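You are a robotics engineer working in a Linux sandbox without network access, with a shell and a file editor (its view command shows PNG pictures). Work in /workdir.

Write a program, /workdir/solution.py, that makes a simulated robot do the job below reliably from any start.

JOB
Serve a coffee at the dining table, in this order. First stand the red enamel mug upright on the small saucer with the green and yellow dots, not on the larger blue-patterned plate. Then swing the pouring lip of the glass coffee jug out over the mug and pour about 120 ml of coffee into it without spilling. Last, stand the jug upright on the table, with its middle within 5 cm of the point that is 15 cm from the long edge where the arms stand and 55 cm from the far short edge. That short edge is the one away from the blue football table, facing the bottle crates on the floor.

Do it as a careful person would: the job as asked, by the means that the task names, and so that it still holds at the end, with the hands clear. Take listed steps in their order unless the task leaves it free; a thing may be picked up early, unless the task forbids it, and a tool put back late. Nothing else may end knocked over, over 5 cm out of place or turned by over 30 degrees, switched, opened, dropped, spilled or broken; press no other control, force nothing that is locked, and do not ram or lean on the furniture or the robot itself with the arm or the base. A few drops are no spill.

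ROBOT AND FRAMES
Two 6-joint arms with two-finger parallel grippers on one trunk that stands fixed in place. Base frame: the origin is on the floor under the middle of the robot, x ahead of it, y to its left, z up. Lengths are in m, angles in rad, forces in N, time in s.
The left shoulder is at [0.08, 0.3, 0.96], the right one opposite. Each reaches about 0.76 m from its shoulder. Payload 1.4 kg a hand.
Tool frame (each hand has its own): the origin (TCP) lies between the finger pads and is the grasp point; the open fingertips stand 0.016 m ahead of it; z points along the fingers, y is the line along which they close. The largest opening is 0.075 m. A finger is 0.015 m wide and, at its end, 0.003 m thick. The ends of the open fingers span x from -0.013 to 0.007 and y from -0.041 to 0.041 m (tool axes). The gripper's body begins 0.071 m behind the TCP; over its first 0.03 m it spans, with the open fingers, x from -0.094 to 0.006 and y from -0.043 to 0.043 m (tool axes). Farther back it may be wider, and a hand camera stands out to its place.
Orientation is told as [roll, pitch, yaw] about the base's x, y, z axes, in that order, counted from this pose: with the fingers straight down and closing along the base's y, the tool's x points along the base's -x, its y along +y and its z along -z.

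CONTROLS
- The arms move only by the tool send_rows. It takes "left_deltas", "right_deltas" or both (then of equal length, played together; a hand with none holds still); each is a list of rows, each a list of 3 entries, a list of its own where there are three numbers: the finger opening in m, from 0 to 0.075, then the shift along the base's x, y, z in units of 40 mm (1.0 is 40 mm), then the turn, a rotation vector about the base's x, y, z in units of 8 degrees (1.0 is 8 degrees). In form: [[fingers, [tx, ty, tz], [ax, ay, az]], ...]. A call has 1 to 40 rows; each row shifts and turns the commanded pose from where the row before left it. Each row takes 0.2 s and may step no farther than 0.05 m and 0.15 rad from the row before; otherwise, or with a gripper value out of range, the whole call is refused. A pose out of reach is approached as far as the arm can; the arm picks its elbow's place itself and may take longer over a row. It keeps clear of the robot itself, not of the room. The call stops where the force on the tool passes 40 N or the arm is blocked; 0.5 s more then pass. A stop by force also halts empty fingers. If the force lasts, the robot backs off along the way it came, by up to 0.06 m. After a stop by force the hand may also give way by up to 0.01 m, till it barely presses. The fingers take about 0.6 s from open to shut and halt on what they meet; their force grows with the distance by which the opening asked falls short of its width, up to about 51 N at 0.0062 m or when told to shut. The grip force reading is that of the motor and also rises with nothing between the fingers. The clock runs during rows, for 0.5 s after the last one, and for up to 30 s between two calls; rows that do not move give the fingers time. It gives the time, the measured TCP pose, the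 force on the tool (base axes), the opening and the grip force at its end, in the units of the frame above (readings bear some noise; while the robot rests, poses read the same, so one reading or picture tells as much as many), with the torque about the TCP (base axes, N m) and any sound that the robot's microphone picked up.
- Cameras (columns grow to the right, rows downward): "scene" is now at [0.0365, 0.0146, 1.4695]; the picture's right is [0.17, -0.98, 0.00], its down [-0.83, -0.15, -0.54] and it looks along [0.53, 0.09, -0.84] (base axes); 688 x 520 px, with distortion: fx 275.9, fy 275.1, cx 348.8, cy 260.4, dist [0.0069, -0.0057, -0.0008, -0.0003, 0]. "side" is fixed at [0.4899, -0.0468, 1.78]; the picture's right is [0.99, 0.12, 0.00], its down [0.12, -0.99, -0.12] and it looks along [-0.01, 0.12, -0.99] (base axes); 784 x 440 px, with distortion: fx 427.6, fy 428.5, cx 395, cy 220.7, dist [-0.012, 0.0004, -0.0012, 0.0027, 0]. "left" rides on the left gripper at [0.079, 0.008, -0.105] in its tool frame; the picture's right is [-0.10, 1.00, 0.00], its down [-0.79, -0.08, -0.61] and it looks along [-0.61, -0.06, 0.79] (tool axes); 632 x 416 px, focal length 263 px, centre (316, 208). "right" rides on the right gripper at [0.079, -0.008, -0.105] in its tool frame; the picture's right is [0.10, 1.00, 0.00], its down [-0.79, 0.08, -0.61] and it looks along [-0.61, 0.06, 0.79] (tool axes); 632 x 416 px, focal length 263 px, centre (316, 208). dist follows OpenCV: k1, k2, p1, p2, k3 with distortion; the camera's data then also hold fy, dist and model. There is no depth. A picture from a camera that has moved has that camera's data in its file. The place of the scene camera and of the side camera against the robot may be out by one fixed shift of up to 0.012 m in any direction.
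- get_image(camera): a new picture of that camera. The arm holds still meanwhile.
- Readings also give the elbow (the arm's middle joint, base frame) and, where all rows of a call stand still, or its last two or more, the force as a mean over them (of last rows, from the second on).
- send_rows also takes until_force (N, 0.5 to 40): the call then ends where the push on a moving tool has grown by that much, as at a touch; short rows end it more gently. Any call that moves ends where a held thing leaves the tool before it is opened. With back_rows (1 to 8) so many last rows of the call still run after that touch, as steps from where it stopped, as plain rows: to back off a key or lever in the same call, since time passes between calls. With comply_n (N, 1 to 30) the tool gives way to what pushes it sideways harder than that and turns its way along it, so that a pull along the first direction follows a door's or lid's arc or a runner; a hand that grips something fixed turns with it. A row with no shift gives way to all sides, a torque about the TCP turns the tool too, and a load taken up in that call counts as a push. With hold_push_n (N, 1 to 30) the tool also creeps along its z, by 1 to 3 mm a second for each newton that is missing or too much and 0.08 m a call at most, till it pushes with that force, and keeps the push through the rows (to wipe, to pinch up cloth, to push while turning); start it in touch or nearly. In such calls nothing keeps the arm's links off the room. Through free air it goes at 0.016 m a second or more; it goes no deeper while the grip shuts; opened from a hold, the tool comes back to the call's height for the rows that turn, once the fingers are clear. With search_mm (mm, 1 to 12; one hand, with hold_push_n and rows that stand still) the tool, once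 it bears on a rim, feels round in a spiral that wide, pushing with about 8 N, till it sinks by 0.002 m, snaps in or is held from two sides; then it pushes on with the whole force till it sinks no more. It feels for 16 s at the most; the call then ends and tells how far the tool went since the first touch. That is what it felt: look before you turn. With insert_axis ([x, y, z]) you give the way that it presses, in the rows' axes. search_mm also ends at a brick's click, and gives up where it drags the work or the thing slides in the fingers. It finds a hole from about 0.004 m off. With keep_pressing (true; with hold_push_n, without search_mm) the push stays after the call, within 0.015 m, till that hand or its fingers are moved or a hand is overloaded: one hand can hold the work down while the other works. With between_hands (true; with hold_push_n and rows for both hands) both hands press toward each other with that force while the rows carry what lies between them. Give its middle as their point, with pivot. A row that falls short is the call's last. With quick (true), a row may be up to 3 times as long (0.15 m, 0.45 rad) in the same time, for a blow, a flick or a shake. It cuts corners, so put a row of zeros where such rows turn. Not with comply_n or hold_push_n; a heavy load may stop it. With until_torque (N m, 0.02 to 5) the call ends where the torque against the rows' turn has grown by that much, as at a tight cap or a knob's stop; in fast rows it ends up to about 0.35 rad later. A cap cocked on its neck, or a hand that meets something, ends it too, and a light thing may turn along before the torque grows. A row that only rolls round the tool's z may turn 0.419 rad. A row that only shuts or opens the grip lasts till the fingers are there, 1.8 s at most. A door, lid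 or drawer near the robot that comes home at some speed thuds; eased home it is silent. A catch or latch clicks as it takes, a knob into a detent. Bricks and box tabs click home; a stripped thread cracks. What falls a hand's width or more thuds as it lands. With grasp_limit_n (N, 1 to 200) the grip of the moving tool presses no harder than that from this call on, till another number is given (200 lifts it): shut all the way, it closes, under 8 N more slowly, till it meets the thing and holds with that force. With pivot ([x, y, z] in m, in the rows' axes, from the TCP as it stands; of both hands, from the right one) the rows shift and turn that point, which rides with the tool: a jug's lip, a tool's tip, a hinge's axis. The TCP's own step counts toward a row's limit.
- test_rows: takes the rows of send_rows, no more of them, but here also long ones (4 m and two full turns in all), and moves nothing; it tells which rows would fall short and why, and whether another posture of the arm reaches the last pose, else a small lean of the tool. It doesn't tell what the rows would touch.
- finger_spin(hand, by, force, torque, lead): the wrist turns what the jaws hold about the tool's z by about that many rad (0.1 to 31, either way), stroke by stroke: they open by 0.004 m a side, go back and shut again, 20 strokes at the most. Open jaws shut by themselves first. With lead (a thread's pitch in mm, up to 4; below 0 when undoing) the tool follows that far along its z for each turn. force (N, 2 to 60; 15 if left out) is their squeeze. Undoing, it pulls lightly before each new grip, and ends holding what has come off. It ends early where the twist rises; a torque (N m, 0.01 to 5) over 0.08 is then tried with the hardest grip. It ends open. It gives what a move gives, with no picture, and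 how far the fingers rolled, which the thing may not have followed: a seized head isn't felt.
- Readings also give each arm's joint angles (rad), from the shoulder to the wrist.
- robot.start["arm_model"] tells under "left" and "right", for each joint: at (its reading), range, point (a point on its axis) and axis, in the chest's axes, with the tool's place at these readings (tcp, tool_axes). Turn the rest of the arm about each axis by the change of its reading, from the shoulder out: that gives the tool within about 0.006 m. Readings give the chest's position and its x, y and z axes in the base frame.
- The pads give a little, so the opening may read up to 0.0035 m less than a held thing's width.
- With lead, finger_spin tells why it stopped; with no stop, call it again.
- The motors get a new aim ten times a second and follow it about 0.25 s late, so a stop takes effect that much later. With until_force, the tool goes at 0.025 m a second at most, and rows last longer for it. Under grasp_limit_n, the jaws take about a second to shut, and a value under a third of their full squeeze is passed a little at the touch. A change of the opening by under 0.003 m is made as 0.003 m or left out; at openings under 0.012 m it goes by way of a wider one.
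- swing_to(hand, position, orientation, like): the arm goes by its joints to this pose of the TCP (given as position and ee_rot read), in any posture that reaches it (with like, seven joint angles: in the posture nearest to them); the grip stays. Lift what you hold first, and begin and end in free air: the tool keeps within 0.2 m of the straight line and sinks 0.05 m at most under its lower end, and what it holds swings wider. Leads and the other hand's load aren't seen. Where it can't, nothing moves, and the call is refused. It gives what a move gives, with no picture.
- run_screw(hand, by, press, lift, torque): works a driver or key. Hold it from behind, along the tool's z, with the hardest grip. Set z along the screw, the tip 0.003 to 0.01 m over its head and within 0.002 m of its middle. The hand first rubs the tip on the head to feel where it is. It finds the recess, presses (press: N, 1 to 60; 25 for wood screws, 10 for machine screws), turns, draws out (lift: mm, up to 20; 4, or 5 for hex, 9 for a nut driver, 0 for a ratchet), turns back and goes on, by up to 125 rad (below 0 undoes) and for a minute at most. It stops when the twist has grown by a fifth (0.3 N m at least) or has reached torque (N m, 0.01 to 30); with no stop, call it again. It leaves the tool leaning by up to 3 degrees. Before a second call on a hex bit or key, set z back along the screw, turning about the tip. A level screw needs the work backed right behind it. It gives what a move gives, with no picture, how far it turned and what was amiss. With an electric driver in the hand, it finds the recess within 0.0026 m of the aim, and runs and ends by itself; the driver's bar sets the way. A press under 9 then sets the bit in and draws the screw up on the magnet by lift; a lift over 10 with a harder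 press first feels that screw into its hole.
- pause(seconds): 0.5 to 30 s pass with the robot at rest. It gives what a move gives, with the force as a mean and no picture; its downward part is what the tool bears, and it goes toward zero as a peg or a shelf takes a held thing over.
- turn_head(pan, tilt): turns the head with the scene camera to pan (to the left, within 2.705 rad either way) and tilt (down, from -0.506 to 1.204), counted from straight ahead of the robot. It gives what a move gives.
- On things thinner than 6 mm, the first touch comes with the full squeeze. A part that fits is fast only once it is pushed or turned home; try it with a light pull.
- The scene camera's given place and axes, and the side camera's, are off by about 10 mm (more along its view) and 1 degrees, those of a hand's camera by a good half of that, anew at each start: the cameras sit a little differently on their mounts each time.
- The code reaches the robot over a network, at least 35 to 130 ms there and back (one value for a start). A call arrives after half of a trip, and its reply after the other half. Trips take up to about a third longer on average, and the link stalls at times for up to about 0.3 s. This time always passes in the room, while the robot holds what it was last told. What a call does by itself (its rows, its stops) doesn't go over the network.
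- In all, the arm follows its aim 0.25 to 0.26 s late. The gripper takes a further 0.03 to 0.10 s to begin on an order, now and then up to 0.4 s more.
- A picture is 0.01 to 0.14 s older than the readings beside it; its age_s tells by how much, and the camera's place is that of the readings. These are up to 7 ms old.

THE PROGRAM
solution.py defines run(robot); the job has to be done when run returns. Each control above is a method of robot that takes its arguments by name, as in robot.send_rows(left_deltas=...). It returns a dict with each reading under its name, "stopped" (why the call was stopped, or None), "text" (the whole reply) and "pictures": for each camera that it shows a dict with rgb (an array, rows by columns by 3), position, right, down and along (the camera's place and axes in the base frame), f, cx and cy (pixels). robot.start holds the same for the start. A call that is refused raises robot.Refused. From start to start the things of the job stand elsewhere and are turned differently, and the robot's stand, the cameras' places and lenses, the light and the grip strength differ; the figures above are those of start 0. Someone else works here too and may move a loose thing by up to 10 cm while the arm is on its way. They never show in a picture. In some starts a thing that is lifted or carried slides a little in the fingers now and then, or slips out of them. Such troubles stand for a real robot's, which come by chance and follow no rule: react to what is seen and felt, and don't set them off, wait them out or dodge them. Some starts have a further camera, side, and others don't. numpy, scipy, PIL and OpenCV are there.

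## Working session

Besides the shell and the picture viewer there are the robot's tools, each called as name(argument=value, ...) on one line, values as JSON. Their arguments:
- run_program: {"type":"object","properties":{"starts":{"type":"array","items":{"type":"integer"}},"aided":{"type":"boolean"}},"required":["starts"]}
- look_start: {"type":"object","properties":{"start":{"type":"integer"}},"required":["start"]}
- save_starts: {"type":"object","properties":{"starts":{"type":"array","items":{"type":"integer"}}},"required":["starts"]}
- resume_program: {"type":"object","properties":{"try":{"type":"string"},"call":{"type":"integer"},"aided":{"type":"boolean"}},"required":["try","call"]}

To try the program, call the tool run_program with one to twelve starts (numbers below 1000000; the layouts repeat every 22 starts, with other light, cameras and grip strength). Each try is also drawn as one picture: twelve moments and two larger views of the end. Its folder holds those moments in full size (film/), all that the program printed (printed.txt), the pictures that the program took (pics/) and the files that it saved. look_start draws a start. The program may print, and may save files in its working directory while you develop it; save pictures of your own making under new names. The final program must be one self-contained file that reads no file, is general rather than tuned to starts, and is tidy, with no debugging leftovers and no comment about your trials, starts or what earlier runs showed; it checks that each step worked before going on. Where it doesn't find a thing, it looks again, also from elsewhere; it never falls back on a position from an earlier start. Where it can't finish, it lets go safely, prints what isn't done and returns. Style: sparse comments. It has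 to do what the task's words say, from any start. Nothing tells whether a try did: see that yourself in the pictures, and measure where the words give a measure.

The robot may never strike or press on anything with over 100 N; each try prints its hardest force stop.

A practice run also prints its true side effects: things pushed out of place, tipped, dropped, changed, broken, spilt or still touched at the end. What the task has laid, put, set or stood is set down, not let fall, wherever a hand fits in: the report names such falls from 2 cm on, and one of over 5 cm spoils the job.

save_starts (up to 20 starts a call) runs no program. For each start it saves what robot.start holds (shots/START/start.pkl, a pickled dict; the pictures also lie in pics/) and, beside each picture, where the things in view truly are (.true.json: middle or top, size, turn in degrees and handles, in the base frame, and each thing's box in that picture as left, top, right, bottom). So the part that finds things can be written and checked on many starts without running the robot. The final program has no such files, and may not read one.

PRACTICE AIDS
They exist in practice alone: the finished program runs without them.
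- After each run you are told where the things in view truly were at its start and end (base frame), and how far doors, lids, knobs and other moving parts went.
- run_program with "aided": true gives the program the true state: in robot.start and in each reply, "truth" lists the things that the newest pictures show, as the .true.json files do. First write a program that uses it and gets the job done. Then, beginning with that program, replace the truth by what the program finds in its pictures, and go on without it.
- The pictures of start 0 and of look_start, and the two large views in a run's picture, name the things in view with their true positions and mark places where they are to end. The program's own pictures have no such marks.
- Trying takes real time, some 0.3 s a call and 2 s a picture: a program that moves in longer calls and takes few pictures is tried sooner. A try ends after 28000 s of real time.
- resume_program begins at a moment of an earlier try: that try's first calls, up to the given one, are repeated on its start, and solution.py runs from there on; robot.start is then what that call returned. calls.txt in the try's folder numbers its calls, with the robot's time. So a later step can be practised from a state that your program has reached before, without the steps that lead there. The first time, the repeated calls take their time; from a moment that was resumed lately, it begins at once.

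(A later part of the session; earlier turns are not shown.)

```bash
cd /workdir; wc -l src/*.py; cat src/a_math.py src/d_rig.py
```

```text
  222 src/a_math.py
  228 src/b_view.py
  283 src/c_things.py
  171 src/d_rig.py
  300 src/e_plan.py
  390 src/f_job.py
 1594 total
"""Serve a coffee: mug onto the saucer, 120 ml into the mug, jug to its place.

The arms' readings are degrees off, so every grasp is steered by outlines of the things,
fitted in the hand cameras. The amount is read from the coffee's level in the mug.
"""
from collections import namedtuple

import cv2
import numpy as np
from numpy import cos, pi, radians as rad, sin
from scipy.ndimage import binary_opening, distance_transform_edt, map_coordinates
from scipy.spatial.transform import Rotation

X, Y, Z = np.eye(3)
SIDE = {"left": 1, "right": -1}
OPEN = 0.075


class Trouble(Exception):
    """A step that cannot be finished."""


class Slip(Trouble):
    """A load has moved in the fingers, which says nothing against the arm's pose."""


# ---------------------------------------------------------------- geometry

def dot(a, b):
    return np.einsum("...i,...i->...", a, b)


def norm(v):
    return np.sqrt(dot(v, v))


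def unit(v):
    return np.asarray(v, float) / np.maximum(norm(v), 1e-12)[..., None]


def along(axis, amount):
    return np.asarray(amount, float)[..., None] * axis


def turn(axis, angle=1.0):
    vector = along(np.asarray(axis), angle)
    return Rotation.from_rotvec(vector.reshape(-1, 3)).as_matrix().reshape(vector.shape + (3,))


def turn_vector(matrix):
    return Rotation.from_matrix(np.array(matrix)).as_rotvec()


def wrap(angle):
    return (angle + pi) % (2 * pi) - pi


def heading(v):
    return np.arctan2(v[..., 1], v[..., 0])


def level(angle):
    return along(X, cos(angle)) + along(Y, sin(angle))


def between(a, b):
    """The shortest turn that takes direction a to direction b."""
    axis = np.cross(a, b)
    return turn(unit(axis), np.arctan2(norm(axis), a @ b))


def soft(value, low, high):
    return np.clip((value - low) / (high - low), 0, 1)


def combinations(*choices):
    return [grid.ravel() for grid in np.meshgrid(*choices, indexing="ij")]


class Pose:
    """A place with axes, or an array of them."""

    def __init__(self, p=(0, 0, 0), R=np.eye(3)):
        shape = np.broadcast_shapes(np.shape(p)[:-1], R.shape[:-2])
        self.p, self.R = np.zeros(shape + (3,)) + p, np.broadcast_to(R, shape + (3, 3))

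    def __call__(self, points):
        return np.einsum("...ij,...j->...i", self.R, points) + self.p

    def __matmul__(self, other):
        return Pose(self(other.p), self.R @ other.R)

    def __add__(self, shift):
        return Pose(self.p + shift, self.R)

    def __getitem__(self, index):
        return Pose(self.p[index], self.R[index])

    @property
    def inverse(self):
        return Pose(R=self.R.swapaxes(-1, -2)) @ Pose(-self.p)

    @property
    def up(self):
        return self.R[..., 2]

    @property
    def yaw(self):
        return heading(self.R[..., 0])

    @property
    def tilt(self):
        return np.arccos(np.clip(self.up[..., 2], -1, 1))

    def turned(self, matrix, about):
        return Pose(about, matrix) @ Pose(self.p - about, self.R)

    def back(self, distance):
        return self + along(self.up, -distance)

    def place(self, balls):
        """Balls (x, y, z, radius) that ride with the pose."""
        centres = balls[:, :3] @ self.R.swapaxes(-1, -2) + self.p[..., None, :]
        return np.concatenate([centres, np.broadcast_to(balls[:, 3:], centres.shape[:-1] + (1,))], -1)


def upright(p, yaw=0.0):
    return Pose(p, turn(Z, yaw))


def gap(these, those):
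    """The least distance between two sets of balls."""
    apart = norm(these[..., :, None, :3] - those[..., None, :, :3])
    return (apart - these[..., :, None, 3] - those[..., None, :, 3]).min((-1, -2))


# ---------------------------------------------------------------- the arms' reach, bulk and sag

FINGERS_DOWN = np.diag([-1.0, 1.0, -1.0])
JOINT_LOW = np.array([-2.58, -1.53, 0.04, -1.53, 0.04, -2.05])
JOINT_HIGH = np.array([3.01, 2.05, 3.05, 1.53, 3.10, 2.05])
STIFFNESS = np.array([80, 80, 80, 13, 13, 13])
SHOULDER = np.array([0.06, -0.3, 0.96])
UPPER_ARM, FOREARM, WRIST = 0.264, 0.2522, 0.074
HAND = np.array([0.044, 0, 0.1663])
HAND_BALLS = np.array([[0, 0, 0, 0.02], [-0.02, 0, -0.04, 0.035], [-0.044, 0, -0.085, 0.06],
                       [-0.044, 0, -0.13, 0.045], [0.04, 0, -0.11, 0.03], [0.079, 0, -0.105, 0.03]])
# Place along the links (0 shoulder, 1 elbow, 2 and 3 wrist joints) and radius.
ARM_BALLS = np.array([[3, 0.05], [2, 0.05], [1.67, 0.045], [1.33, 0.055], [1, 0.07], [0.65, 0.055], [0.3, 0.055]])

Load = namedtuple("Load", "weight middle")
NO_LOAD = Load(0.0, 0 * Z)


def pointing(yaw, dip, roll=0.0):
    """Tool axes with the fingers along a heading and dipped below the level."""
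    return turn(Z, yaw) @ turn(Y, dip - pi / 2) @ FINGERS_DOWN @ turn(Z, roll)


def bearing(hand, p):
    return heading(p - SHOULDER * [1, -SIDE[hand], 1])


def as_right(hand, pose):
    """Mirrors a pose of the left arm into one of the right arm, and back."""
    mirror = np.array([1.0, -SIDE[hand], 1.0])
    return Pose(pose.p * mirror, pose.R * np.outer(mirror, mirror))


def joints_for(hand, pose):
    """The joint angles at a tool pose, and how much farther the arm could stretch."""
    pose = as_right(hand, pose)
    wrist = pose(-HAND) - SHOULDER
    swing = heading(wrist)
    out, across = level(swing), level(swing + pi / 2)
    pitch = np.arctan2(dot(pose.up, out), pose.up[..., 2]) % (2 * pi)
    bend = -np.arcsin(np.clip(dot(pose.up, across), -1, 1))
    hinge = along(out, cos(pitch)) - along(Z, sin(pitch))
    roll = np.arctan2(-dot(pose.R[..., 1], hinge), dot(pose.R[..., 0], hinge))
    r, h = dot(wrist, out) - 0.02 - WRIST * sin(pitch), wrist[..., 2] - WRIST * cos(pitch)
    span = np.hypot(r, h)
    elbow = np.arccos(np.clip((span ** 2 - UPPER_ARM ** 2 - FOREARM ** 2) / (2 * UPPER_ARM * FOREARM), -1, 1))
    lift = np.arctan2(r, h) - np.arctan2(FOREARM * sin(elbow), UPPER_ARM + FOREARM * cos(elbow))
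    angles = [swing, lift, elbow + 0.24, pitch - lift - elbow - 0.24, bend + pi / 2, roll]
    return np.stack(angles, -1), UPPER_ARM + FOREARM - span


def chain(hand, angles):
    """The tool's pose at these joint angles, with a point and the axis of each joint."""
    swing, lift, elbow, wrist, bend, roll = np.moveaxis(angles, -1, 0)
    out, across = level(swing), level(swing + pi / 2)
    points = [SHOULDER + 0 * out, SHOULDER + 0.02 * out]
    for length, pitch in ((UPPER_ARM, lift), (FOREARM, lift + elbow - 0.24), (WRIST, lift + elbow + wrist)):
        points.append(points[-1] + length * (along(out, sin(pitch)) + along(Z, cos(pitch))))
    flange = turn(Z, swing) @ turn(Y, pitch)
    tool = Pose(points[-1], flange @ turn(X, bend - pi / 2) @ turn(Z, roll)) @ Pose(HAND)
    axes, mirror = [Z + 0 * out, across, across, across, flange[..., 0], tool.up], [1, -SIDE[hand], 1]
    return as_right(hand, tool), np.stack(points + points[-1:], -2) * mirror, np.stack(axes, -2) * mirror


def arm_balls(hand, pose):
    points = chain(hand, joints_for(hand, pose)[0])[1][..., 1:5, :]
    centres = (1 - abs(ARM_BALLS[:, :1] - np.arange(4))).clip(0) @ points
    radii = np.broadcast_to(ARM_BALLS[:, 1:], centres.shape[:-1] + (1,))
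    return np.concatenate([pose.place(HAND_BALLS), np.concatenate([centres, radii], -1)], -2)


def braced(hand, pose, load):
    """The pose to command so that the soft joints come to rest at `pose` under a load."""
    if not load.weight:
        return pose
    angles = joints_for(hand, pose)[0]
    tool, points, axes = chain(hand, angles)
    levers = np.cross(axes, tool(load.middle)[..., None, :] - points)[..., 2]
    return chain(hand, angles - SIDE[hand] * load.weight * levers / STIFFNESS)[0] @ tool.inverse @ pose


def slack(hand, pose, load=NO_LOAD):
    """How far the arm stays from its joint limits and its full stretch; below 0 is out of reach."""
    angles, spare = joints_for(hand, pose)
    least = np.minimum(np.minimum(angles - JOINT_LOW, JOINT_HIGH - angles).min(-1), 6 * spare)
    return np.minimum(least, slack(hand, braced(hand, pose, load))) if load.weight else least

# ---------------------------------------------------------------- the robot

def step(a, b):
    return b.p - a.p, turn_vector(b.R @ a.R.T)


def stepped(pose, shift, twist):
    return Pose(pose.p + shift, turn(twist) @ pose.R)


def eased(knots, speed, spin, most):
    """Poses 0.2 s apart along straight legs, easing in and out; speed in m/s, spin in rad/s."""
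    legs = [step(a, b) for a, b in zip(knots, knots[1:])]
    times = np.cumsum([0] + [max(norm(shift) / speed, norm(twist) / spin, 1e-3) for shift, twist in legs])
    ramp = min(3, int(times[-1] / 0.4))
    count = min(int(np.ceil(times[-1] / 0.2)) + ramp, most)
    pace = np.minimum(np.minimum(np.arange(1, count + 1), np.arange(count, 0, -1)), ramp + 1)
    path = []
    for t in times[-1] * np.cumsum(pace) / pace.sum():
        i = min(np.searchsorted(times, t), len(legs)) - 1
        part = (t - times[i]) / (times[i + 1] - times[i])
        path.append(stepped(knots[i], part * legs[i][0], part * legs[i][1]))
    return path


class Arm:
    """One arm. It keeps track of the commanded pose, which leads the measured one under a load."""

    def __init__(self, rig, hand):
        self.rig, self.hand = rig, hand
        self.opening, self.gripped, self.load = OPEN, OPEN, NO_LOAD
        self.command = self.aim = self.pose
        self.twist, self.offset = Pose(), 0 * Z
        self.mount, self.lens, self.failures = camera_mount(hand), None, []

    @property
    def pose(self):
        rolled = Rotation.from_euler("xyz", self.rig.state[self.hand + "_ee_rot"]).as_matrix()
        return Pose(self.rig.state[self.hand + "_position"], rolled @ FINGERS_DOWN)

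    @property
    def width(self):
        return self.rig.state[self.hand + "_width"]

    @property
    def wedged(self):
        """The angle by which a handle has tipped between the fingers, from how far it has pushed them apart."""
        return 50 * max(0.0, self.width - self.gripped)

    @property
    def laden(self):
        return self.load.weight > 0 and self.width > 0.001

    def align(self, expected, seen, grip):
        """Note how a thing lies to this arm, against the head's view of it."""
        self.twist, self.offset = grip.inverse @ Pose(R=expected.R.T @ seen.R) @ grip, seen.p - expected.p

    def own(self, poses):
        """Tool poses from the head's view of the table, as this arm has found things to lie."""
        return poses @ self.twist + self.offset

    def common(self, pose):
        """The reverse of `own`."""
        return (pose + -self.offset) @ self.twist.inverse

    def check_hold(self):
        if abs(self.width - self.gripped) > 0.0035:
            raise Slip(f"the load has slipped in the {self.hand} hand")

    def trust(self, poses):
        """Less than 1 where the fingers would point as they did when something went wrong."""
        return np.prod([1 - 0.5 * soft(norm(poses.up - way), 0.5, 0.1) for way in self.failures], 0)

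    def send(self, commands):
        """Play commanded poses, one a row."""
        rows = []
        for command in commands:
            shift, twist = step(self.command, command)
            parts = int(max(norm(shift) / 0.049, norm(twist) / 0.148)) + 1
            rows += [[self.opening, (shift / parts / 0.04).tolist(), (twist / parts / rad(8)).tolist()]] * parts
            self.command = command
        for i in range(0, len(rows), 40):
            reply = self.rig.call("send_rows", **{self.hand + "_deltas": rows[i:i + 40]})
            if reply["stopped"]:
                self.command = self.aim = self.pose
                raise Trouble(f"the {self.hand} arm stopped: {reply['stopped']}")
            if any("out of reach" in key for key in reply):
                self.aim = self.pose
                self.command = braced(self.hand, self.aim, self.load)
                if self.laden:
                    raise Trouble(f"the {self.hand} arm fell short with its load")
                return

    def course(self, poses, speed, spin, most=80):
        path = eased([self.aim, *poses], speed, spin, most)
        self.aim = path[-1]
        return [braced(self.hand, pose, self.load) for pose in path]

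    def taking_up(self, rows):
        """Commands that keep the tool in place while its load grows from nothing."""
        weights = np.linspace(0, self.load.weight, rows + 1)
        return [braced(self.hand, self.aim, Load(weight, self.load.middle)) for weight in weights]

    def move(self, *poses, speed=0.22, spin=0.7):
        commands = self.course(poses, speed, spin)
        self.send(commands + commands[-1:])

    def nudge(self, pose):
        """Move by what the measured pose lacks of `pose`."""
        self.move(stepped(self.aim, *step(self.pose, pose)), speed=0.05, spin=0.25)

    def settle(self, pose, within=0.0015):
        """Work off what friction leaves of a move."""
        for _ in range(3):
            shift, twist = step(self.pose, pose)
            if norm(shift) > within or norm(twist) > 8 * within:
                self.nudge(pose)

    def grip(self, opening):
        self.opening = opening
        self.send([self.command] * 4)
        self.gripped = self.width

    def calibrate(self, pictures):
        """Find the camera on the hand, and what it can see past the open fingers."""
        fit = fit_mount(self.hand, pictures)
        if fit.quality > 0.3:
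            self.mount = fit.pose
        self.lens = View(pictures[-1])
        self.lens.pose = self.mount
        for solid in hand_solids(OPEN):
            self.lens.cover(solid)

    def look(self):
        view = View(self.rig.picture(self.hand))
        view.hand = view.pose @ camera_mount(self.hand).inverse
        view.pose = view.hand @ self.mount
        for solid in hand_solids(self.width):
            view.cover(view.hand(solid))
        return view


class Rig:
    def __init__(self, robot):
        self.robot, self.state = robot, dict(robot.start)
        self.arms = [Arm(self, hand) for hand in SIDE]
        self.head_mount = Pose()

    def other(self, arm):
        return self.arms[arm is self.arms[0]]

    def call(self, control, **arguments):
        try:
            reply = getattr(self.robot, control)(**arguments)
        except self.robot.Refused as refusal:
            raise Trouble(f"{control} was refused: {refusal}") from refusal
        self.state.update(reply)
        return reply

    def picture(self, camera):
        return self.robot.get_image(camera=camera)["pictures"][camera]

    def look(self, pan, tilt=0.85):
        if norm(np.subtract(self.state["head pan, tilt"], [pan, tilt])) > 0.02:
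            self.call("turn_head", pan=float(pan), tilt=tilt)
        view = View(self.picture("scene"))
        view.pose = view.pose @ self.head_mount
        for arm in self.arms:
            view.cover_balls(arm_balls(arm.hand, arm.pose) + [0, 0, 0, 0.015])
        return view
```

```bash
cd /workdir; cat src/e_plan.py
```

```text
# ---------------------------------------------------------------- planning
# An ease is 1 well within reach and clear of everything, and below 0 where a pose cannot be had.

HEAD_POLE = np.array([[0, 0, z, 0.07] for z in np.arange(0.9, 1.6, 0.1)])
TRUNK_FRONT = 0.22
HOPELESS = 50
PROGRESS = np.linspace(0, 1, 11)
STAND_OFF, LIFT = 0.085, 0.016
READY_TILT, LEAN = rad(25), rad(14)
FULCRUM = np.array([-0.056, 0, ROD_Z - ROD])


def strain(ease):
    return 9 * (1 - np.clip(ease, -1, 1)) ** 3 + HOPELESS * (ease < 0)


class Room:
    """The space left by the table, the job's things, the arms, and all else on the table that is not wood.

    What a view does not show is taken over from the room as it was before.
    """

    def __init__(self, rig, table, view, things, before):
        self.rig, self.table, self.things = rig, table, things
        self.corner = np.r_[-TABLE_HALF - 0.1, 0]
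        cells = self.corner + 0.01 * np.moveaxis(np.indices((105, 165, 30)), 0, -1)
        top = table(cells[:, :, 0])
        for thing in things:
            for part in filter(None, (thing.body, thing.handle)):
                view.cover(thing.pose(part(thing.pose.inverse(view.pose.p))[:, 0]))
        stood = np.min([norm(top - thing.pose.p) for thing in things], 0) < 0.06
        self.unseen = ~view.shows(view.project(top)) & ~stood & (before.unseen if before else True)

        r, g, b = tones(view, table)
        foreign = np.float32(cv2.blur(np.hypot((g - 0.55 * r - 0.45 * b) / 0.08, (r - b) / 0.22), (3, 3)) > 1)
        foreign = cv2.morphologyEx(foreign, cv2.MORPH_OPEN, np.ones((3, 3)))
        solid = (probe(view, foreign, table(cells)) > 0.5) & (abs(cells) < [*TABLE_HALF - 0.03, 0.16]).all(-1)
        solid[..., 0] = binary_opening(solid[..., 0], np.ones((2, 2))) & (top[..., 0] > TRUNK_FRONT)
        bowls = binary_opening(solid[..., 7], np.ones((9, 9)))
        solid[bowls, :8] = True
        self.solid = np.where(view.shows(view.project(table(cells))), solid, before.solid) if before else solid
        self.distances = 0.01 * distance_transform_edt(~np.logical_and.accumulate(self.solid, 2))

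    def cells(self, points):
        return np.moveaxis(self.table.inverse(points) - self.corner, -1, 0) / 0.01

    def doubt(self, stands):
        """The cost of standing a thing where the table has not been seen."""
        feet = self.cells(stands.p[..., None, :] + ring(0.045, 0, 12))[:2]
        return 60 * map_coordinates(np.float32(self.unseen), feet, order=1, mode="nearest").mean(-1)

    def clearance(self, balls, skip=(), extra=HEAD_POLE):
        clutter = map_coordinates(self.distances, self.cells(balls[..., :3]), order=1, mode="nearest") - balls[..., 3]
        known = [thing.pose.place(thing.balls) for thing in self.things if thing not in skip]
        return np.minimum(clutter.min(-1), gap(balls, np.vstack([*known, extra])))

    def arm_clearance(self, arm, poses, skip=()):
        balls, other = arm_balls(arm.hand, poses), self.rig.other(arm)
        local = self.table.inverse(balls[..., :3])
        outside = np.concatenate([abs(local[..., :2]) - TABLE_HALF, local[..., 2:]], -1).clip(0)
        robot = np.vstack([HEAD_POLE, arm_balls(other.hand, other.pose)])
        return np.minimum((norm(outside) - balls[..., 3]).min(-1), self.clearance(balls, skip, robot))

    def ease(self, arm, poses, skip=(), load=NO_LOAD):
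        reach = slack(arm.hand, arm.own(poses), load)
        return np.minimum(reach / 0.2, self.arm_clearance(arm, poses, skip) / 0.03).clip(max=1) * arm.trust(poses)

    def elbow_room(self, thing, poses, skip=()):
        """How far a thing stays from all others and from the table's edges."""
        inside = (TABLE_HALF - abs(self.table.inverse(poses.p)[..., :2])).min(-1) - 0.04
        return np.minimum(self.clearance(poses.place(thing.balls), (thing, *skip)), inside)

    def squeeze(self, thing, routes, skip=()):
        """The cost of routes that pass nearer to something than they begin and end."""
        room = self.elbow_room(thing, routes, skip)
        wanted = np.minimum(np.minimum(room[..., :1], room[..., -1:]), 0.03)
        return 150 * (wanted - room).clip(0).max(-1)


def backed_off(grip, distance=STAND_OFF):
    """On the way to a grip, along the middle line of the wedge-shaped fingers."""
    return grip @ Pose([-min(0.36 * distance, 0.018), 0, -distance])


def relief(arm, poses, pivot, axes):
    """The least turn about a pivot, round one of these axes, that keeps all the poses off the arm's limits."""
    twists = np.multiply.outer(rad(np.arange(-15, 16)), axes).reshape(-1, 3)
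    reach = slack(arm.hand, poses.turned(turn(twists)[:, None], pivot), arm.load).min(1)
    return twists[np.argmax(reach.clip(max=0.06) - 0.05 * norm(twists))]


def relieved(arm, pose, pivot, axes):
    return pose.turned(turn(relief(arm, pose, pivot, axes)), pivot)


def free_way(room, arm, goal):
    """Poses along a swing of the joints, bent as little as keeps the arm clear."""
    first, last = (joints_for(arm.hand, pose)[0] for pose in (arm.aim, goal))
    t = np.linspace(0, 1, 21)[:, None]
    bends = np.stack(combinations((0, -0.25, -0.5, 0.25), (0, -0.12, -0.25, -0.5, -0.8), (0, -0.2, 0.3, 0.6),
                                  (0, 0.4), [0], [0]), 1)
    angles = first + t * (last - first) + sin(pi * t) * bends[:, None]
    poses = chain(arm.hand, angles)[0]
    clear = room.arm_clearance(arm, poses)
    gone = np.pad(norm(np.diff(poses.p, axis=1)).cumsum(1), ((0, 0), (1, 0)))
    wanted = np.minimum(np.minimum(clear[:, :1] + 0.3 * gone, clear[:, -1:] + 0.3 * (gone[:, -1:] - gone)), 0.05)
    limits = np.minimum(angles - np.maximum(JOINT_LOW, [-3, -3, 0.35, -3, -3, -3]), JOINT_HIGH - angles).min(-1)
    cost = 100 * (wanted - clear).clip(0).max(1) + norm(bends) + HOPELESS * (limits[:, 1:-1].min(1) < 0)
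    return [*poses[cost.argmin(), 1:-1], goal]


def routes_from(start, places, turns, bows):
    """Routes of a thing, each bowed out of the straight line. One that is askew is righted in their first half."""
    askew = turn_vector(between(Z, start.up))
    start = start.turned(turn(-askew), start(MIDDLE))
    line_to = start.p + PROGRESS[:, None] * (places - start.p)[..., None, :]
    routes = upright(line_to + sin(pi * PROGRESS)[:, None] * bows[:, None], start.yaw + np.outer(turns, PROGRESS))
    return routes.turned(turn(askew, soft(PROGRESS, 0.5, 0)), routes(MIDDLE))


def bowed_routes(room, thing, places, turns, costs, skip=()):
    """The cheapest routes of a thing to any of these places and turns."""
    i, bow = combinations(np.arange(len(turns)), (0, -0.04, -0.08, 0.04))
    routes = routes_from(thing.pose, (places + 0 * level(turns))[i], turns[i], along(room.table.R[:, 0], bow))
    costs = costs[i] + 8 * abs(bow) + room.squeeze(thing, routes + LIFT * Z, skip)
    best = np.argsort(costs)[:24]
    return routes[best], costs[best]


Stroke = namedtuple("Stroke", "cost arm grip route whole")


def remoteness(thing, stands):
    """The cost of having to take a thing up by its rim at these poses."""
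    rims = stands.p + thing.pinch[1] * Z
    reach = np.max([slack(hand, Pose(rims, pointing(bearing(hand, rims), rad(42)))) for hand in SIDE], 0)
    return 4 * soft(reach, 0.4, -0.2) ** 2 + 12 * soft(reach, 0, -0.2)


def awkwardness(grips):
    dip = np.arcsin(-grips.up[..., 2])
    return 3 * (dip - rad(53)) ** 2 + 5 * (dip < rad(38))


def rocked(room, arm, thing, grip, route):
    """A pinch on a rim, rocked about its closing line as far as its route needs."""
    rocks = rad(np.arange(-10, 11, 2))
    grips = grip @ Pose(R=turn(Y, rocks))
    ease = room.ease(arm, route[:, None] @ grips, [thing], Load(thing.weight, grip.inverse(MIDDLE))).min(0)
    return grips[np.argmin(strain(ease) + awkwardness(grips) + 6 * abs(rocks))]


def plan_stroke(room, thing, routes, costs):
    """The pinch on the rim that takes a thing farthest along one of its routes."""
    side, dip, angle = combinations((-1, 1), rad([34, 42, 50, 58, 68]), rad(np.arange(0, 360, 10)))
    grips = Pose(thing.pinch[0] * level(angle + side * pi / 2) + thing.pinch[1] * Z,
                 turn(level(angle), side * thing.lean) @ pointing(angle, dip))
    short = 1.5 + 5 * (1 - PROGRESS) + room.doubt(routes) + remoteness(thing, routes)
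    short += HOPELESS * ((room.elbow_room(thing, routes) < 0.015) | (routes.tilt > 0.1))
    short[:, 0], short[:, -1] = HOPELESS, 0
    strokes, awkward = [], awkwardness(grips)
    for arm in room.rig.arms:
        tools = thing.pose @ grips
        first = np.min([room.ease(arm, tools, [thing]), room.ease(arm, backed_off(tools), [thing]),
                        gap(grips.place(HAND_BALLS), thing.balls[2:]) / 0.012], 0)
        fit = np.argsort(strain(first) + awkward)[:80]
        held = grips[fit][:, None]
        ease = room.ease(arm, (routes + LIFT * Z)[:, None] @ held, [thing], Load(thing.weight, held.inverse(MIDDLE)))
        ease = np.minimum(np.minimum.accumulate(ease, -1), first[fit, None])
        cost = (costs[:, None] + short)[:, None] + strain(ease) + awkward[fit, None]
        route, grip, end = np.unravel_index(cost.argmin(), cost.shape)
        strokes.append(Stroke(cost.min(), arm, held[grip, 0], routes[route, :end + 1], PROGRESS[end] == 1))
    return min(strokes, key=lambda stroke: stroke.cost)


def plan_watch(room, arm, target, wanted, busy, blockers, lowest, facing=None):
    """A pose from which this hand's camera sees the wanted points, clear of the busy balls; and its cost."""
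    yaw, elevation, distance, aside, roll = combinations(
        bearing(arm.hand, target) + rad(np.arange(-90, 91, 10)), lowest + rad([0, 6, 12]), (0.25, 0.3, 0.35, 0.41),
        (-0.45, 0, 0.45), rad([-75, -50, -25, 0, 25, 50, 75]))
    sight = Pose(target, pointing(yaw, elevation, roll)).back(distance)
    poses = sight @ Pose(R=turn(X, aside) @ turn(Y, rad(15))) @ Pose(-arm.mount.p)
    cost = 5 * (distance - 0.25) + 0.6 * abs(aside) + 0.3 * abs(roll) + (elevation - lowest)
    if facing is not None:
        cost += 4 * (abs(wrap(yaw - facing)) - rad(55)).clip(0) ** 2 + HOPELESS * (abs(wrap(yaw - facing)) > rad(95))
    cost += strain(np.minimum(slack(arm.hand, poses) / 0.15, room.clearance(arm_balls(arm.hand, poses)) / 0.04))
    keep = cost < cost.min() + 6
    poses, sight, cost = poses[keep], sight[keep], cost[keep]
    cost += strain((gap(arm_balls(arm.hand, poses), busy) - 0.055) / 0.07) + strain(arm.trust(poses))
    cost += 6 * (1 - arm.lens.shows(arm.lens.project(poses.inverse[:, None](wanted))).mean(1))
    cost += 60 * (-gap(sight.place(np.outer(np.arange(0.03, 0.2, 0.03), [0, 0, 1, 0.15])), blockers)).clip(0)
    return poses[cost.argmin()], cost.min()


def handle_grip(hand, dip):
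    """Fingers above and below the whole of the handle's top bar, from the side that faces the robot."""
    axes = turn(X, dip) @ pointing(-pi / 2, 0, -pi / 2) @ turn(Y, rad(-27))
    return as_right(hand, Pose([-0.0845, 0, ROD_Z], axes).back(-0.024))


def tipped(angle):
    """The jug tipped forward over the lower finger."""
    return Pose().turned(turn(Y, angle), FULCRUM)


def pouring(rim, azimuth, tilt):
    """The jug's pose with its lip over the mug, as low as its belly allows."""
    height = np.interp(tilt, rad([25, 40, 48, 55, 65, 75]), [0.125, 0.078, 0.063, 0.055, 0.046, 0.041])
    return Pose(rim + along(Z, height) - 0.008 * level(azimuth), turn(Z, azimuth) @ turn(Y, tilt)) @ Pose(-JUG_LIP)


def tipping(tool, held, azimuth, now, tilts):
    """Tool poses that tip the jug about its lip, which sinks as the belly rises."""
    lip = (tool @ held.inverse)(JUG_LIP)
    drop = pouring(lip, azimuth, tilts)(JUG_LIP) - pouring(lip, azimuth, now)(JUG_LIP)
    return tool.turned(turn(level(azimuth + pi / 2), tilts - now), lip) + drop


def pour_poses(rim, azimuth):
    """The jug's poses from its arrival to the steepest tilt."""
    jugs = pouring(rim, azimuth, np.r_[READY_TILT, READY_TILT, rad([43, 55, 68, 78])])
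    return jugs @ tipped(np.r_[-READY_TILT - LEAN, np.zeros(5)])


def lowest_of_rim(jug):
    return jug(JUG_LIP * Z) + JUG_LIP[0] * unit(jug.up[2] * jug.up - Z)


def pour_costs(room, arm, jug, rim, grip, azimuths):
    """The arm stalls where it has to rest with too much sag, so that counts as well."""
    tools = pour_poses(rim, azimuths[:, None]) @ grip
    load = Load(jug.weight, grip.inverse(MIDDLE))
    sag = norm(braced(arm.hand, tools, load).p - tools.p)[:, :4].max(1)
    return strain(np.minimum(room.ease(arm, tools, [jug], load).min(1), (0.073 - sag) / 0.014))


def watch_pour(room, arm, jug, rim, grip, azimuth):
    jugs = pour_poses(rim, azimuth)
    hands = arm_balls(arm.hand, jugs @ grip)
    busy = np.concatenate([hands, jugs.place(jug.balls)], 1).reshape(-1, 4)
    wanted = np.vstack([rim + ring(0.05, 0, 12), jugs[2](ring(0.05, 0.094)), jugs[2](ring(0.05, 0.02))])
    return plan_watch(room, room.rig.other(arm), rim, wanted, busy, hands[2], rad(47), azimuth + pi)


Pour = namedtuple("Pour", "cost arm grip azimuth")


def plan_pour(room, jug, rim):
    """Which hand pours, with which grip and toward where, so that the other can watch."""
    options = []
    for arm in room.rig.arms:
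        azimuths = -SIDE[arm.hand] * rad(np.arange(0, 150, 3))
        for dip in rad([0, 8, 16]):
            grip = handle_grip(arm.hand, dip)
            costs = pour_costs(room, arm, jug, rim, grip, azimuths) + fetch_costs(room, arm, jug, grip, jug.pose)
            costs += 3.5 * (arm.hand == "left") - dip
            options += [Pour(cost, arm, grip, azimuth) for cost, azimuth in zip(costs, azimuths) if cost < HOPELESS]
    best = Pour(HOPELESS, None, None, None)
    for option in sorted(options, key=lambda option: option.cost)[:32]:
        if option.cost + 1 < best.cost:
            cost = option.cost + watch_pour(room, option.arm, jug, rim, option.grip, option.azimuth)[1]
            best = option._replace(cost=cost) if cost < best.cost else best
    if not best.arm:
        raise Trouble("neither hand can pour where the mug stands")
    return best


def stand_costs(room, arm, jug, grip, stands, lean=LEAN):
    """The cost of taking the jug up, or setting it down, by its handle at these poses."""
    tools, load = stands @ grip, Load(jug.weight, grip.inverse(MIDDLE))
    return strain(np.min([room.ease(arm, backed_off(tools), [jug]), room.ease(arm, tools, [jug], load),
                          room.ease(arm, stands @ tipped(-lean) @ grip + 0.06 * Z, [jug], load)], 0))


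def fetch_costs(room, arm, jug, grip, stands):
    """The cost of getting hold of the jug at these poses, by its handle or else by its rim."""
    return np.minimum(stand_costs(room, arm, jug, grip, stands), remoteness(jug, stands))


def free_stands(room, jug, place):
    """Poses for the jug at and around a place, and how cramped each one is."""
    x, y, yaw = combinations(np.arange(-4, 5) * 0.03, np.arange(-8, 9) * 0.04, rad(np.arange(-180, 180, 10)))
    stands = upright(place + np.c_[x, y, 0 * x] @ room.table.R.T, yaw)
    spare = room.elbow_room(jug, stands)
    return stands[spare > 0.005], 60 * (0.035 - spare[spare > 0.005]).clip(0)


def plan_carry(room, arm, jug, grip, stand, over, lean=LEAN):
    """The jug's poses from just above its stand to over the mug, and their cost.

    It leans back on the way, so that it stays on the fingers and keeps its coffee should the grip give.
    """
    rise, bow, hop = combinations((0.04, 0.08, 0.12), (0, -0.05, 0.05), (0, 0.04))
    bows = along(room.table.R[:, 0], bow) + along(Z, hop)
    routes = routes_from(stand, over.p, wrap(over.yaw - stand.yaw) + 0 * bow, bows)
    routes = (routes + along(Z, np.outer(rise, 1 - PROGRESS))) @ tipped(-lean)
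    ease = room.ease(arm, routes @ grip, [jug], Load(jug.weight, grip.inverse(MIDDLE))).min(1)
    cost = strain(ease) + room.squeeze(jug, routes) + 6 * (rise + abs(bow) + hop)
    return [stand @ tipped(-lean) + 0.03 * Z, *routes[cost.argmin()]], cost.min()
```

```bash
cd /workdir; sed -n 1,330p src/f_job.py
```

```text
# ---------------------------------------------------------------- the job

WANTED_ML = 120
ML_PER_RAD = 600
JUG_GOAL = np.r_[np.array([0.15, 0.55]) - TABLE_HALF, 0]
JUG_MIDDLE = -0.014 * X


def on_table(pose):
    return upright([*pose.p[:2], TABLE_Z], pose.yaw)


def apart(a, b):
    return norm((a.p - b.p)[..., :2])


def parked(arm):
    return as_right(arm.hand, Pose([0.21, -0.47, 0.97], pointing(-0.85, rad(84))))


def see(view, thing, outline, guess, search):
    """The thing near where it is expected, as a hand's camera sees it."""
    fit = fit_near(view, outline, guess, search)
    if fit.quality < (0.36 if search is FIRST_LOOK else 0.26) or norm(fit.pose.up - guess.up) > 0.35:
        raise Trouble(f"the {thing.name} is not where it was expected")
    return fit.pose


def dose_tilts(rest, onset, extra):
    """A short, full stream, since a trickle would run down the glass; then time for the waves to die down."""
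    start = onset + rad(7)
    return np.r_[np.linspace(rest, start, 4)[1:3], np.linspace(start + extra, start, 1 + int(extra / 0.0267))[::-1],
                 np.linspace(start + extra, rest, 4)[1:], [rest] * 7]


class Job:
    def __init__(self, robot):
        self.rig = Rig(robot)
        self.things = self.mug, self.saucer, self.jug = Mug(), Saucer(), Jug()
        self.table = self.room = self.pan = self.onset = None
        self.depths, self.poured, self.served, self.surveyed = [], 0.0, False, False
        self.setbacks = self.strokes = 0

    # ------------------------------------------------------------ looking

    def begin(self):
        """Clear the view, and find each hand's camera on the way."""
        for arm in self.rig.arms:
            if not arm.lens:
                pictures = [self.rig.picture(arm.hand)]
                arm.move(arm.aim + 0.08 * Z)
                pictures.append(self.rig.picture(arm.hand))
                arm.move(parked(arm))
                arm.calibrate([*pictures, self.rig.picture(arm.hand)])
        best = NO_FIT
        for pan in (0, -0.2, 0.2, -0.4, 0.4):
            view = self.rig.look(pan)
            stated = view.pose
            fit = find_table(view)
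            if fit.quality > best.quality:
                best, self.pan, mount = fit, pan, stated.inverse @ view.pose
            if best.quality > 0.33:
                break
        if best.quality < 0.2:
            raise Trouble("the table's edges are not to be seen")
        self.table, self.rig.head_mount = best.pose, mount

    def spot(self, view, thing):
        """The thing in a view of the whole table, or None."""
        guesses = [fit.pose for fit in candidates(view, self.table, thing)]
        recalled = [on_table(pose) for pose in (thing.pose, thing is self.saucer and self.mug.pose) if pose]
        fit = best_of([fit_near(view, thing.body, guess, FROM_ABOVE) for guess in guesses + recalled])
        if fit.quality < thing.plain and thing is self.mug and guesses:
            fit = mug_askew(view, guesses[0].p)
        if fit.quality < thing.plain:
            return None
        pose = with_handle(view, thing, fit.pose)
        return pose if thing is self.mug and pose.tilt > rad(12) else on_table(pose)

    def survey(self):
        """Park both arms and find everything anew, turning the head where something does not show."""
        if not self.table:
            self.begin()
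        for arm in self.rig.arms:
            self.travel(arm, parked(arm))
        whole = self.rig.look(self.pan)
        for thing in self.things:
            for pan in (0, 0.35, -0.35, 0.7, -0.7):
                view = self.rig.look(self.pan + pan) if pan else whole
                pose = self.spot(view, thing)
                if pose:
                    break
            else:
                raise Trouble(f"the {thing.name} is not to be seen on the table")
            thing.pose = pose
            if thing is self.jug:
                self.depths.append(coffee_in_jug(view, pose))
        if apart(self.mug.pose, self.saucer.pose) < 0.05:
            self.mug.pose += SEAT
        self.room = Room(self.rig, self.table, whole, self.things, self.room)

    # ------------------------------------------------------------ moving and gripping

    def travel(self, arm, goal, opening=OPEN):
        arm.opening = opening
        if norm(goal.p - arm.aim.p) > 0.001:
            arm.move(*(free_way(self.room, arm, goal) if self.room else [goal]))

    def take(self, arm, thing, grip, opening, widths, route=None):
        """Steer the fingers to a grip and shut them. Gives the grip that was got."""
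        self.travel(arm, backed_off(thing.pose @ grip), opening)
        seen = see(arm.look(), thing, thing.outline, thing.pose, FIRST_LOOK)
        if apart(seen, thing.pose) > 0.045 + 0.01 * self.setbacks or norm(step(thing.pose, seen)[1]) > 0.4:
            raise Trouble(f"the {thing.name} has been moved")
        arm.align(thing.pose, seen, grip)
        grip = rocked(self.room, arm, thing, grip, route) if route else grip
        for distance in (0.045, 0.018, 0):
            if slack(arm.hand, seen @ grip) < 0:
                raise Trouble(f"the {thing.name} is out of reach")
            arm.settle(backed_off(seen @ grip, distance))
            before, seen = seen, see(arm.look(), thing, thing.outline, seen, NEXT_LOOK)
            if norm((seen @ grip).p - (before @ grip).p) > 0.011 + 0.25 * distance:
                raise Trouble(f"the {thing.name} has shifted")
        arm.grip(0)
        view = arm.look()
        seen = see(view, thing, thing.outline, seen, NEXT_LOOK)
        held = seen.inverse @ view.hand
        if not widths[0] < arm.width < widths[1] or norm(held.p - grip.p) > 0.012:
            raise Trouble(f"the grip on the {thing.name} is not sound")
        arm.align(thing.pose, seen, held)
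        return held

    def carry(self, arm, thing, held, route, land):
        """Take a thing along a route in one call, lifting it first and setting it down if it is to land."""
        tools, load = [arm.own(pose @ held) for pose in route], Load(thing.weight, held.inverse(MIDDLE))
        lifting = not arm.laden
        if lifting and min(slack(arm.hand, tool, load) for tool in tools) < -0.04:
            raise Trouble(f"the {thing.name} cannot be carried with this grip")
        arm.load = load
        commands = arm.taking_up(4)[1:] if lifting else []
        commands += arm.course(tools, 0.08, 0.4, 33 - len(commands))
        try:
            arm.send(commands + (arm.taking_up(6)[::-1] if land else commands[-1:]))
        finally:
            if land or not arm.laden:
                thing.pose = on_table(arm.common(arm.aim) @ held.inverse)
        if land:
            self.let_go(arm)

    def let_go(self, arm):
        arm.load, arm.twist, arm.offset = NO_LOAD, Pose(), arm.offset / 2
        if not arm.opening:
            arm.grip(0.036)
        if arm.opening < OPEN:
            way = backed_off(arm.aim, 0.05), backed_off(arm.aim)
            arm.move(*(relieved(arm, pose, pose.p, [X, Y, Z]) for pose in way), speed=0.1)
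            arm.opening = OPEN

    def shift(self, thing, stroke, onto_saucer=False):
        """Move a thing by its rim, low over the table; should that fail, take it back."""
        if stroke.cost >= HOPELESS:
            raise Trouble(f"no hand can move the {thing.name} by its rim")
        arm, route = stroke.arm, stroke.route
        higher = np.maximum(soft(apart(route, self.saucer.pose), 0.2, 0.14), soft(route.tilt, 0, 0.6))
        aloft = route + along(Z, LIFT + 0.029 * higher * (thing is self.mug))
        held = self.take(arm, thing, stroke.grip, 0.04, (0.002, 0.012), aloft)
        try:
            self.carry(arm, thing, held, [*aloft] + [route[-1]] * (not onto_saucer), not onto_saucer)
            if onto_saucer:
                self.seat_mug(arm, held, aloft[-1])
        finally:
            if arm.laden:
                reached = norm(arm.own(aloft @ held).p - arm.aim.p).argmin()
                self.carry(arm, thing, held, [*aloft[reached::-1], route[0]], True)

    # ------------------------------------------------------------ the mug

    def seat_mug(self, arm, held, over):
        """Lower the mug into the saucer's well while the other hand's camera sees both."""
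        watcher, saucer, self.mug.pose = self.rig.other(arm), self.saucer.pose, over
        hand = arm_balls(arm.hand, arm.pose)
        busy = np.vstack([hand, arm_balls(arm.hand, backed_off(arm.pose + -0.03 * Z))])
        wanted = np.vstack([saucer(ring(0.09, 0.02, 12)), over(ring(0.05, MUG_TOP))])
        self.travel(watcher, plan_watch(self.room, watcher, saucer(MIDDLE), wanted, busy, hand[1:], rad(32))[0])
        link, search = Pose(), FIRST_LOOK
        for attempt in range(5):
            view, felt = watcher.look(), arm.pose @ held.inverse
            mug = see(view, self.mug, self.mug.body, link @ felt, search)
            view.cover_balls(mug.place(self.mug.balls))
            saucer = see(view, self.saucer, self.saucer.body, saucer, search)
            link, search = mug @ felt.inverse, NEXT_LOOK
            shift = saucer(SEAT) - mug.p
            if norm(shift[:2]) > 0.12:
                raise Trouble("the saucer has been moved")
            righted = arm.pose.turned(between(mug.up, unit(saucer.up + 0.3 * Z)), felt.p)
            goal = relieved(arm, righted + shift, felt.p + shift, [Z])
            if norm(shift[:2]) < 0.003 + 0.002 * attempt and shift[2] > -0.016:
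                arm.nudge(goal + -0.002 * Z)
                arm.send(arm.taking_up(2)[::-1])
                return self.let_go(arm)
            if norm(shift[:2]) > 0.012:
                arm.nudge(goal + max(0.025, -shift[2]) * Z)
            arm.settle(goal + 0.009 * Z)
        raise Trouble("the mug does not come over the saucer")

    def place_mug(self):
        mug, saucer = self.mug, self.saucer
        if apart(mug.pose, saucer.pose) < 0.018 and mug.pose.tilt < 0.1:
            return True
        turns = rad(np.arange(-105, 106, 15))
        crosswise = cos(mug.pose.yaw + turns - self.table.yaw - pi / 2) ** 2
        routes = bowed_routes(self.room, mug, saucer.pose(SEAT), turns, 0.3 * abs(turns) + crosswise, [saucer])
        stroke = plan_stroke(self.room, mug, *routes)
        if not stroke.whole:
            stroke.route.p[-1, 2] = TABLE_Z
        self.shift(mug, stroke, stroke.whole)
        return False

    # ------------------------------------------------------------ the coffee

    def jug_stroke(self, stands, costs):
        """One stroke by the rim toward the best of these poses."""
        turns = wrap(stands.yaw - self.jug.pose.yaw)
        turns, i = np.r_[turns, turns - 2 * pi * np.sign(turns)], np.tile(np.arange(len(turns)), 2)
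        costs = costs[i] + 0.9 * abs(turns) + 7 * apart(stands, self.jug.pose)[i]
        best = np.argsort(costs)[:150]
        routes = bowed_routes(self.room, self.jug, stands.p[i[best]], turns[best], costs[best])
        return plan_stroke(self.room, self.jug, *routes)

    def serve(self):
        if self.served:
            return True
        if not self.place_mug():
            return False
        room, jug, rim = self.room, self.jug, self.mug.pose(MUG_TOP * Z)
        _, arm, grip, azimuth = plan = plan_pour(room, jug, rim)
        ready = pouring(rim, azimuth, READY_TILT)
        over = ready @ tipped(-READY_TILT)
        cost = plan_carry(room, arm, jug, grip, jug.pose, over)[1] + stand_costs(room, arm, jug, grip, jug.pose)
        if cost > 4 + 2 * self.strokes:
            stands, costs = free_stands(room, jug, jug.pose.p)
            costs += sum(stand_costs(room, arm, jug, grip, stands @ upright(0 * Z, yaw)) for yaw in (-0.17, 0.17))
            costs += room.doubt(stands) + remoteness(jug, stands) + 0.7 * abs(wrap(stands.yaw - azimuth))
            stroke = self.jug_stroke(stands, costs)
            if stroke.cost < HOPELESS or cost >= HOPELESS:
                self.shift(jug, stroke)
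                self.strokes += 1
                return False
        held = self.take(arm, jug, grip, 0.03, (0.012, 0.0195))
        try:
            self.carry(arm, jug, held, plan_carry(room, arm, jug, held, jug.pose, over)[0], False)
            self.pour(plan, held, ready)
        finally:
            for _ in range(3):
                if arm.laden:
                    self.put_jug(arm, held, over)
        return False

    def watch_mug(self, watcher):
        """The watching hand's view, set right by the mug that it shows."""
        view, mug = watcher.look(), self.mug.pose
        seen = see(view, self.mug, self.mug.body, mug, FIRST_LOOK)
        view.pose = view.pose.turned(between(seen.up, Z), seen.p) + (mug.p - seen.p)
        self.poured = coffee_in_mug(view, mug)
        self.jug.weight = Jug.weight - 0.0098 * self.poured
        view.cover_balls(mug.place(self.mug.balls))
        return view

    def pour(self, plan, held, ready):
        """Pour in doses; between them the other hand's camera reads the mug and steers the lip."""
        _, arm, grip, azimuth = plan
        watcher, mug, rim = self.rig.other(arm), self.mug.pose, self.mug.pose(MUG_TOP * Z)
        self.travel(watcher, watch_pour(self.room, arm, self.jug, rim, grip, azimuth)[0])
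        arm.check_hold()
        held = tipped(arm.wedged).inverse @ held
        arm.move(arm.own(ready @ held), speed=0.06, spin=0.35)
        self.onset = self.onset or rad(56.3 - 850 * (np.median(self.depths) - 0.044))
        link, misreadings, attempt, dosed = None, [0.0], 0, False
        while attempt < 7 and self.onset < rad(80):
            view, felt = self.watch_mug(watcher), arm.common(arm.pose) @ held.inverse
            if self.poured > WANTED_ML - 8:
                self.served = True
                return
            arm.check_hold()
            if not link and apart(mug, see(view, self.saucer, self.saucer.body, mug + -SEAT, NEXT_LOOK)) > 0.03:
                raise Trouble("the mug is off the saucer")
            jug = see(view, self.jug, jug_mouth, link @ felt if link else felt, NEXT_LOOK if link else FIRST_LOOK)
            if norm((lowest_of_rim(jug) - lowest_of_rim(felt))[:2]) > 0.045 + 0.005 * self.setbacks:
                raise Trouble("the lip is not where the arm should have it")
            link = jug @ felt.inverse
            if not dosed:
                misreadings.append(jug.tilt - felt.tilt)
                tilt = felt.tilt + np.mean(misreadings) + rad(2)
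            rest, extra = max(tilt, self.onset - rad(12)), min(WANTED_ML - self.poured, 75) / ML_PER_RAD
            miss = pouring(rim, azimuth, tilt)(JUG_LIP) - lowest_of_rim(jug)
            dose = tipping(arm.aim, held, azimuth, tilt, dose_tilts(tilt, self.onset, extra))
            if rest - tilt < rad(3) and norm(miss) < 0.005 + 0.001 * attempt and slack(arm.hand, dose, arm.load).min() > -0.03:
                self.dose(arm, dose)
                self.onset, attempt, dosed = self.onset + extra, 0, True
            else:
                aim = arm.aim + miss * (1 if attempt == 0 else 0.75)
                dose = tipping(aim, held, azimuth, tilt, dose_tilts(rest, self.onset, extra))
                lip = (aim @ held.inverse)(JUG_LIP)
                swing = relief(arm, dose, lip, [Z])
                arm.move(dose[-1].turned(turn(swing), lip), speed=0.05, spin=0.2)
                tilt, azimuth, attempt = rest, azimuth + swing[2], attempt + 1
        raise Trouble("the lip does not come over the mug" if attempt else "no more coffee comes")

    def dose(self, arm, poses):
        try:
            arm.send(braced(arm.hand, poses, arm.load))
        except Trouble:
            arm.move(poses[-1])
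            raise

    def put_jug(self, arm, grip, over):
        """Stand the jug on its goal or as near to it as this hand can; with the mug still to fill, where it stood."""
        room, jug, watcher = self.room, self.jug, self.rig.other(arm)
        # Of a jug that has tipped in the fingers, the table rights the last few degrees.
        pitch = np.clip(arm.wedged - rad(12), 0, LEAN)
        held, lean = tipped(pitch).inverse @ grip, LEAN - pitch
        here = arm.common(arm.aim) @ held.inverse
        if norm((here(JUG_LIP) - over(JUG_LIP))[:2]) > 0.1:
            over = upright(here.p + 0.02 * Z, here.yaw)
        goal, yaw = (self.table(JUG_GOAL), over.yaw) if self.served else (jug.pose(JUG_MIDDLE), jug.pose.yaw)
        stands, costs = free_stands(room, jug, goal)
        off, stands = norm(stands.p - goal), stands @ Pose(-JUG_MIDDLE)
        costs += stand_costs(room, arm, jug, held, stands, lean) + 0.5 * abs(wrap(stands.yaw - yaw))
        again = remoteness(jug, stands) if self.served else fetch_costs(room, arm, jug, grip, stands)
```

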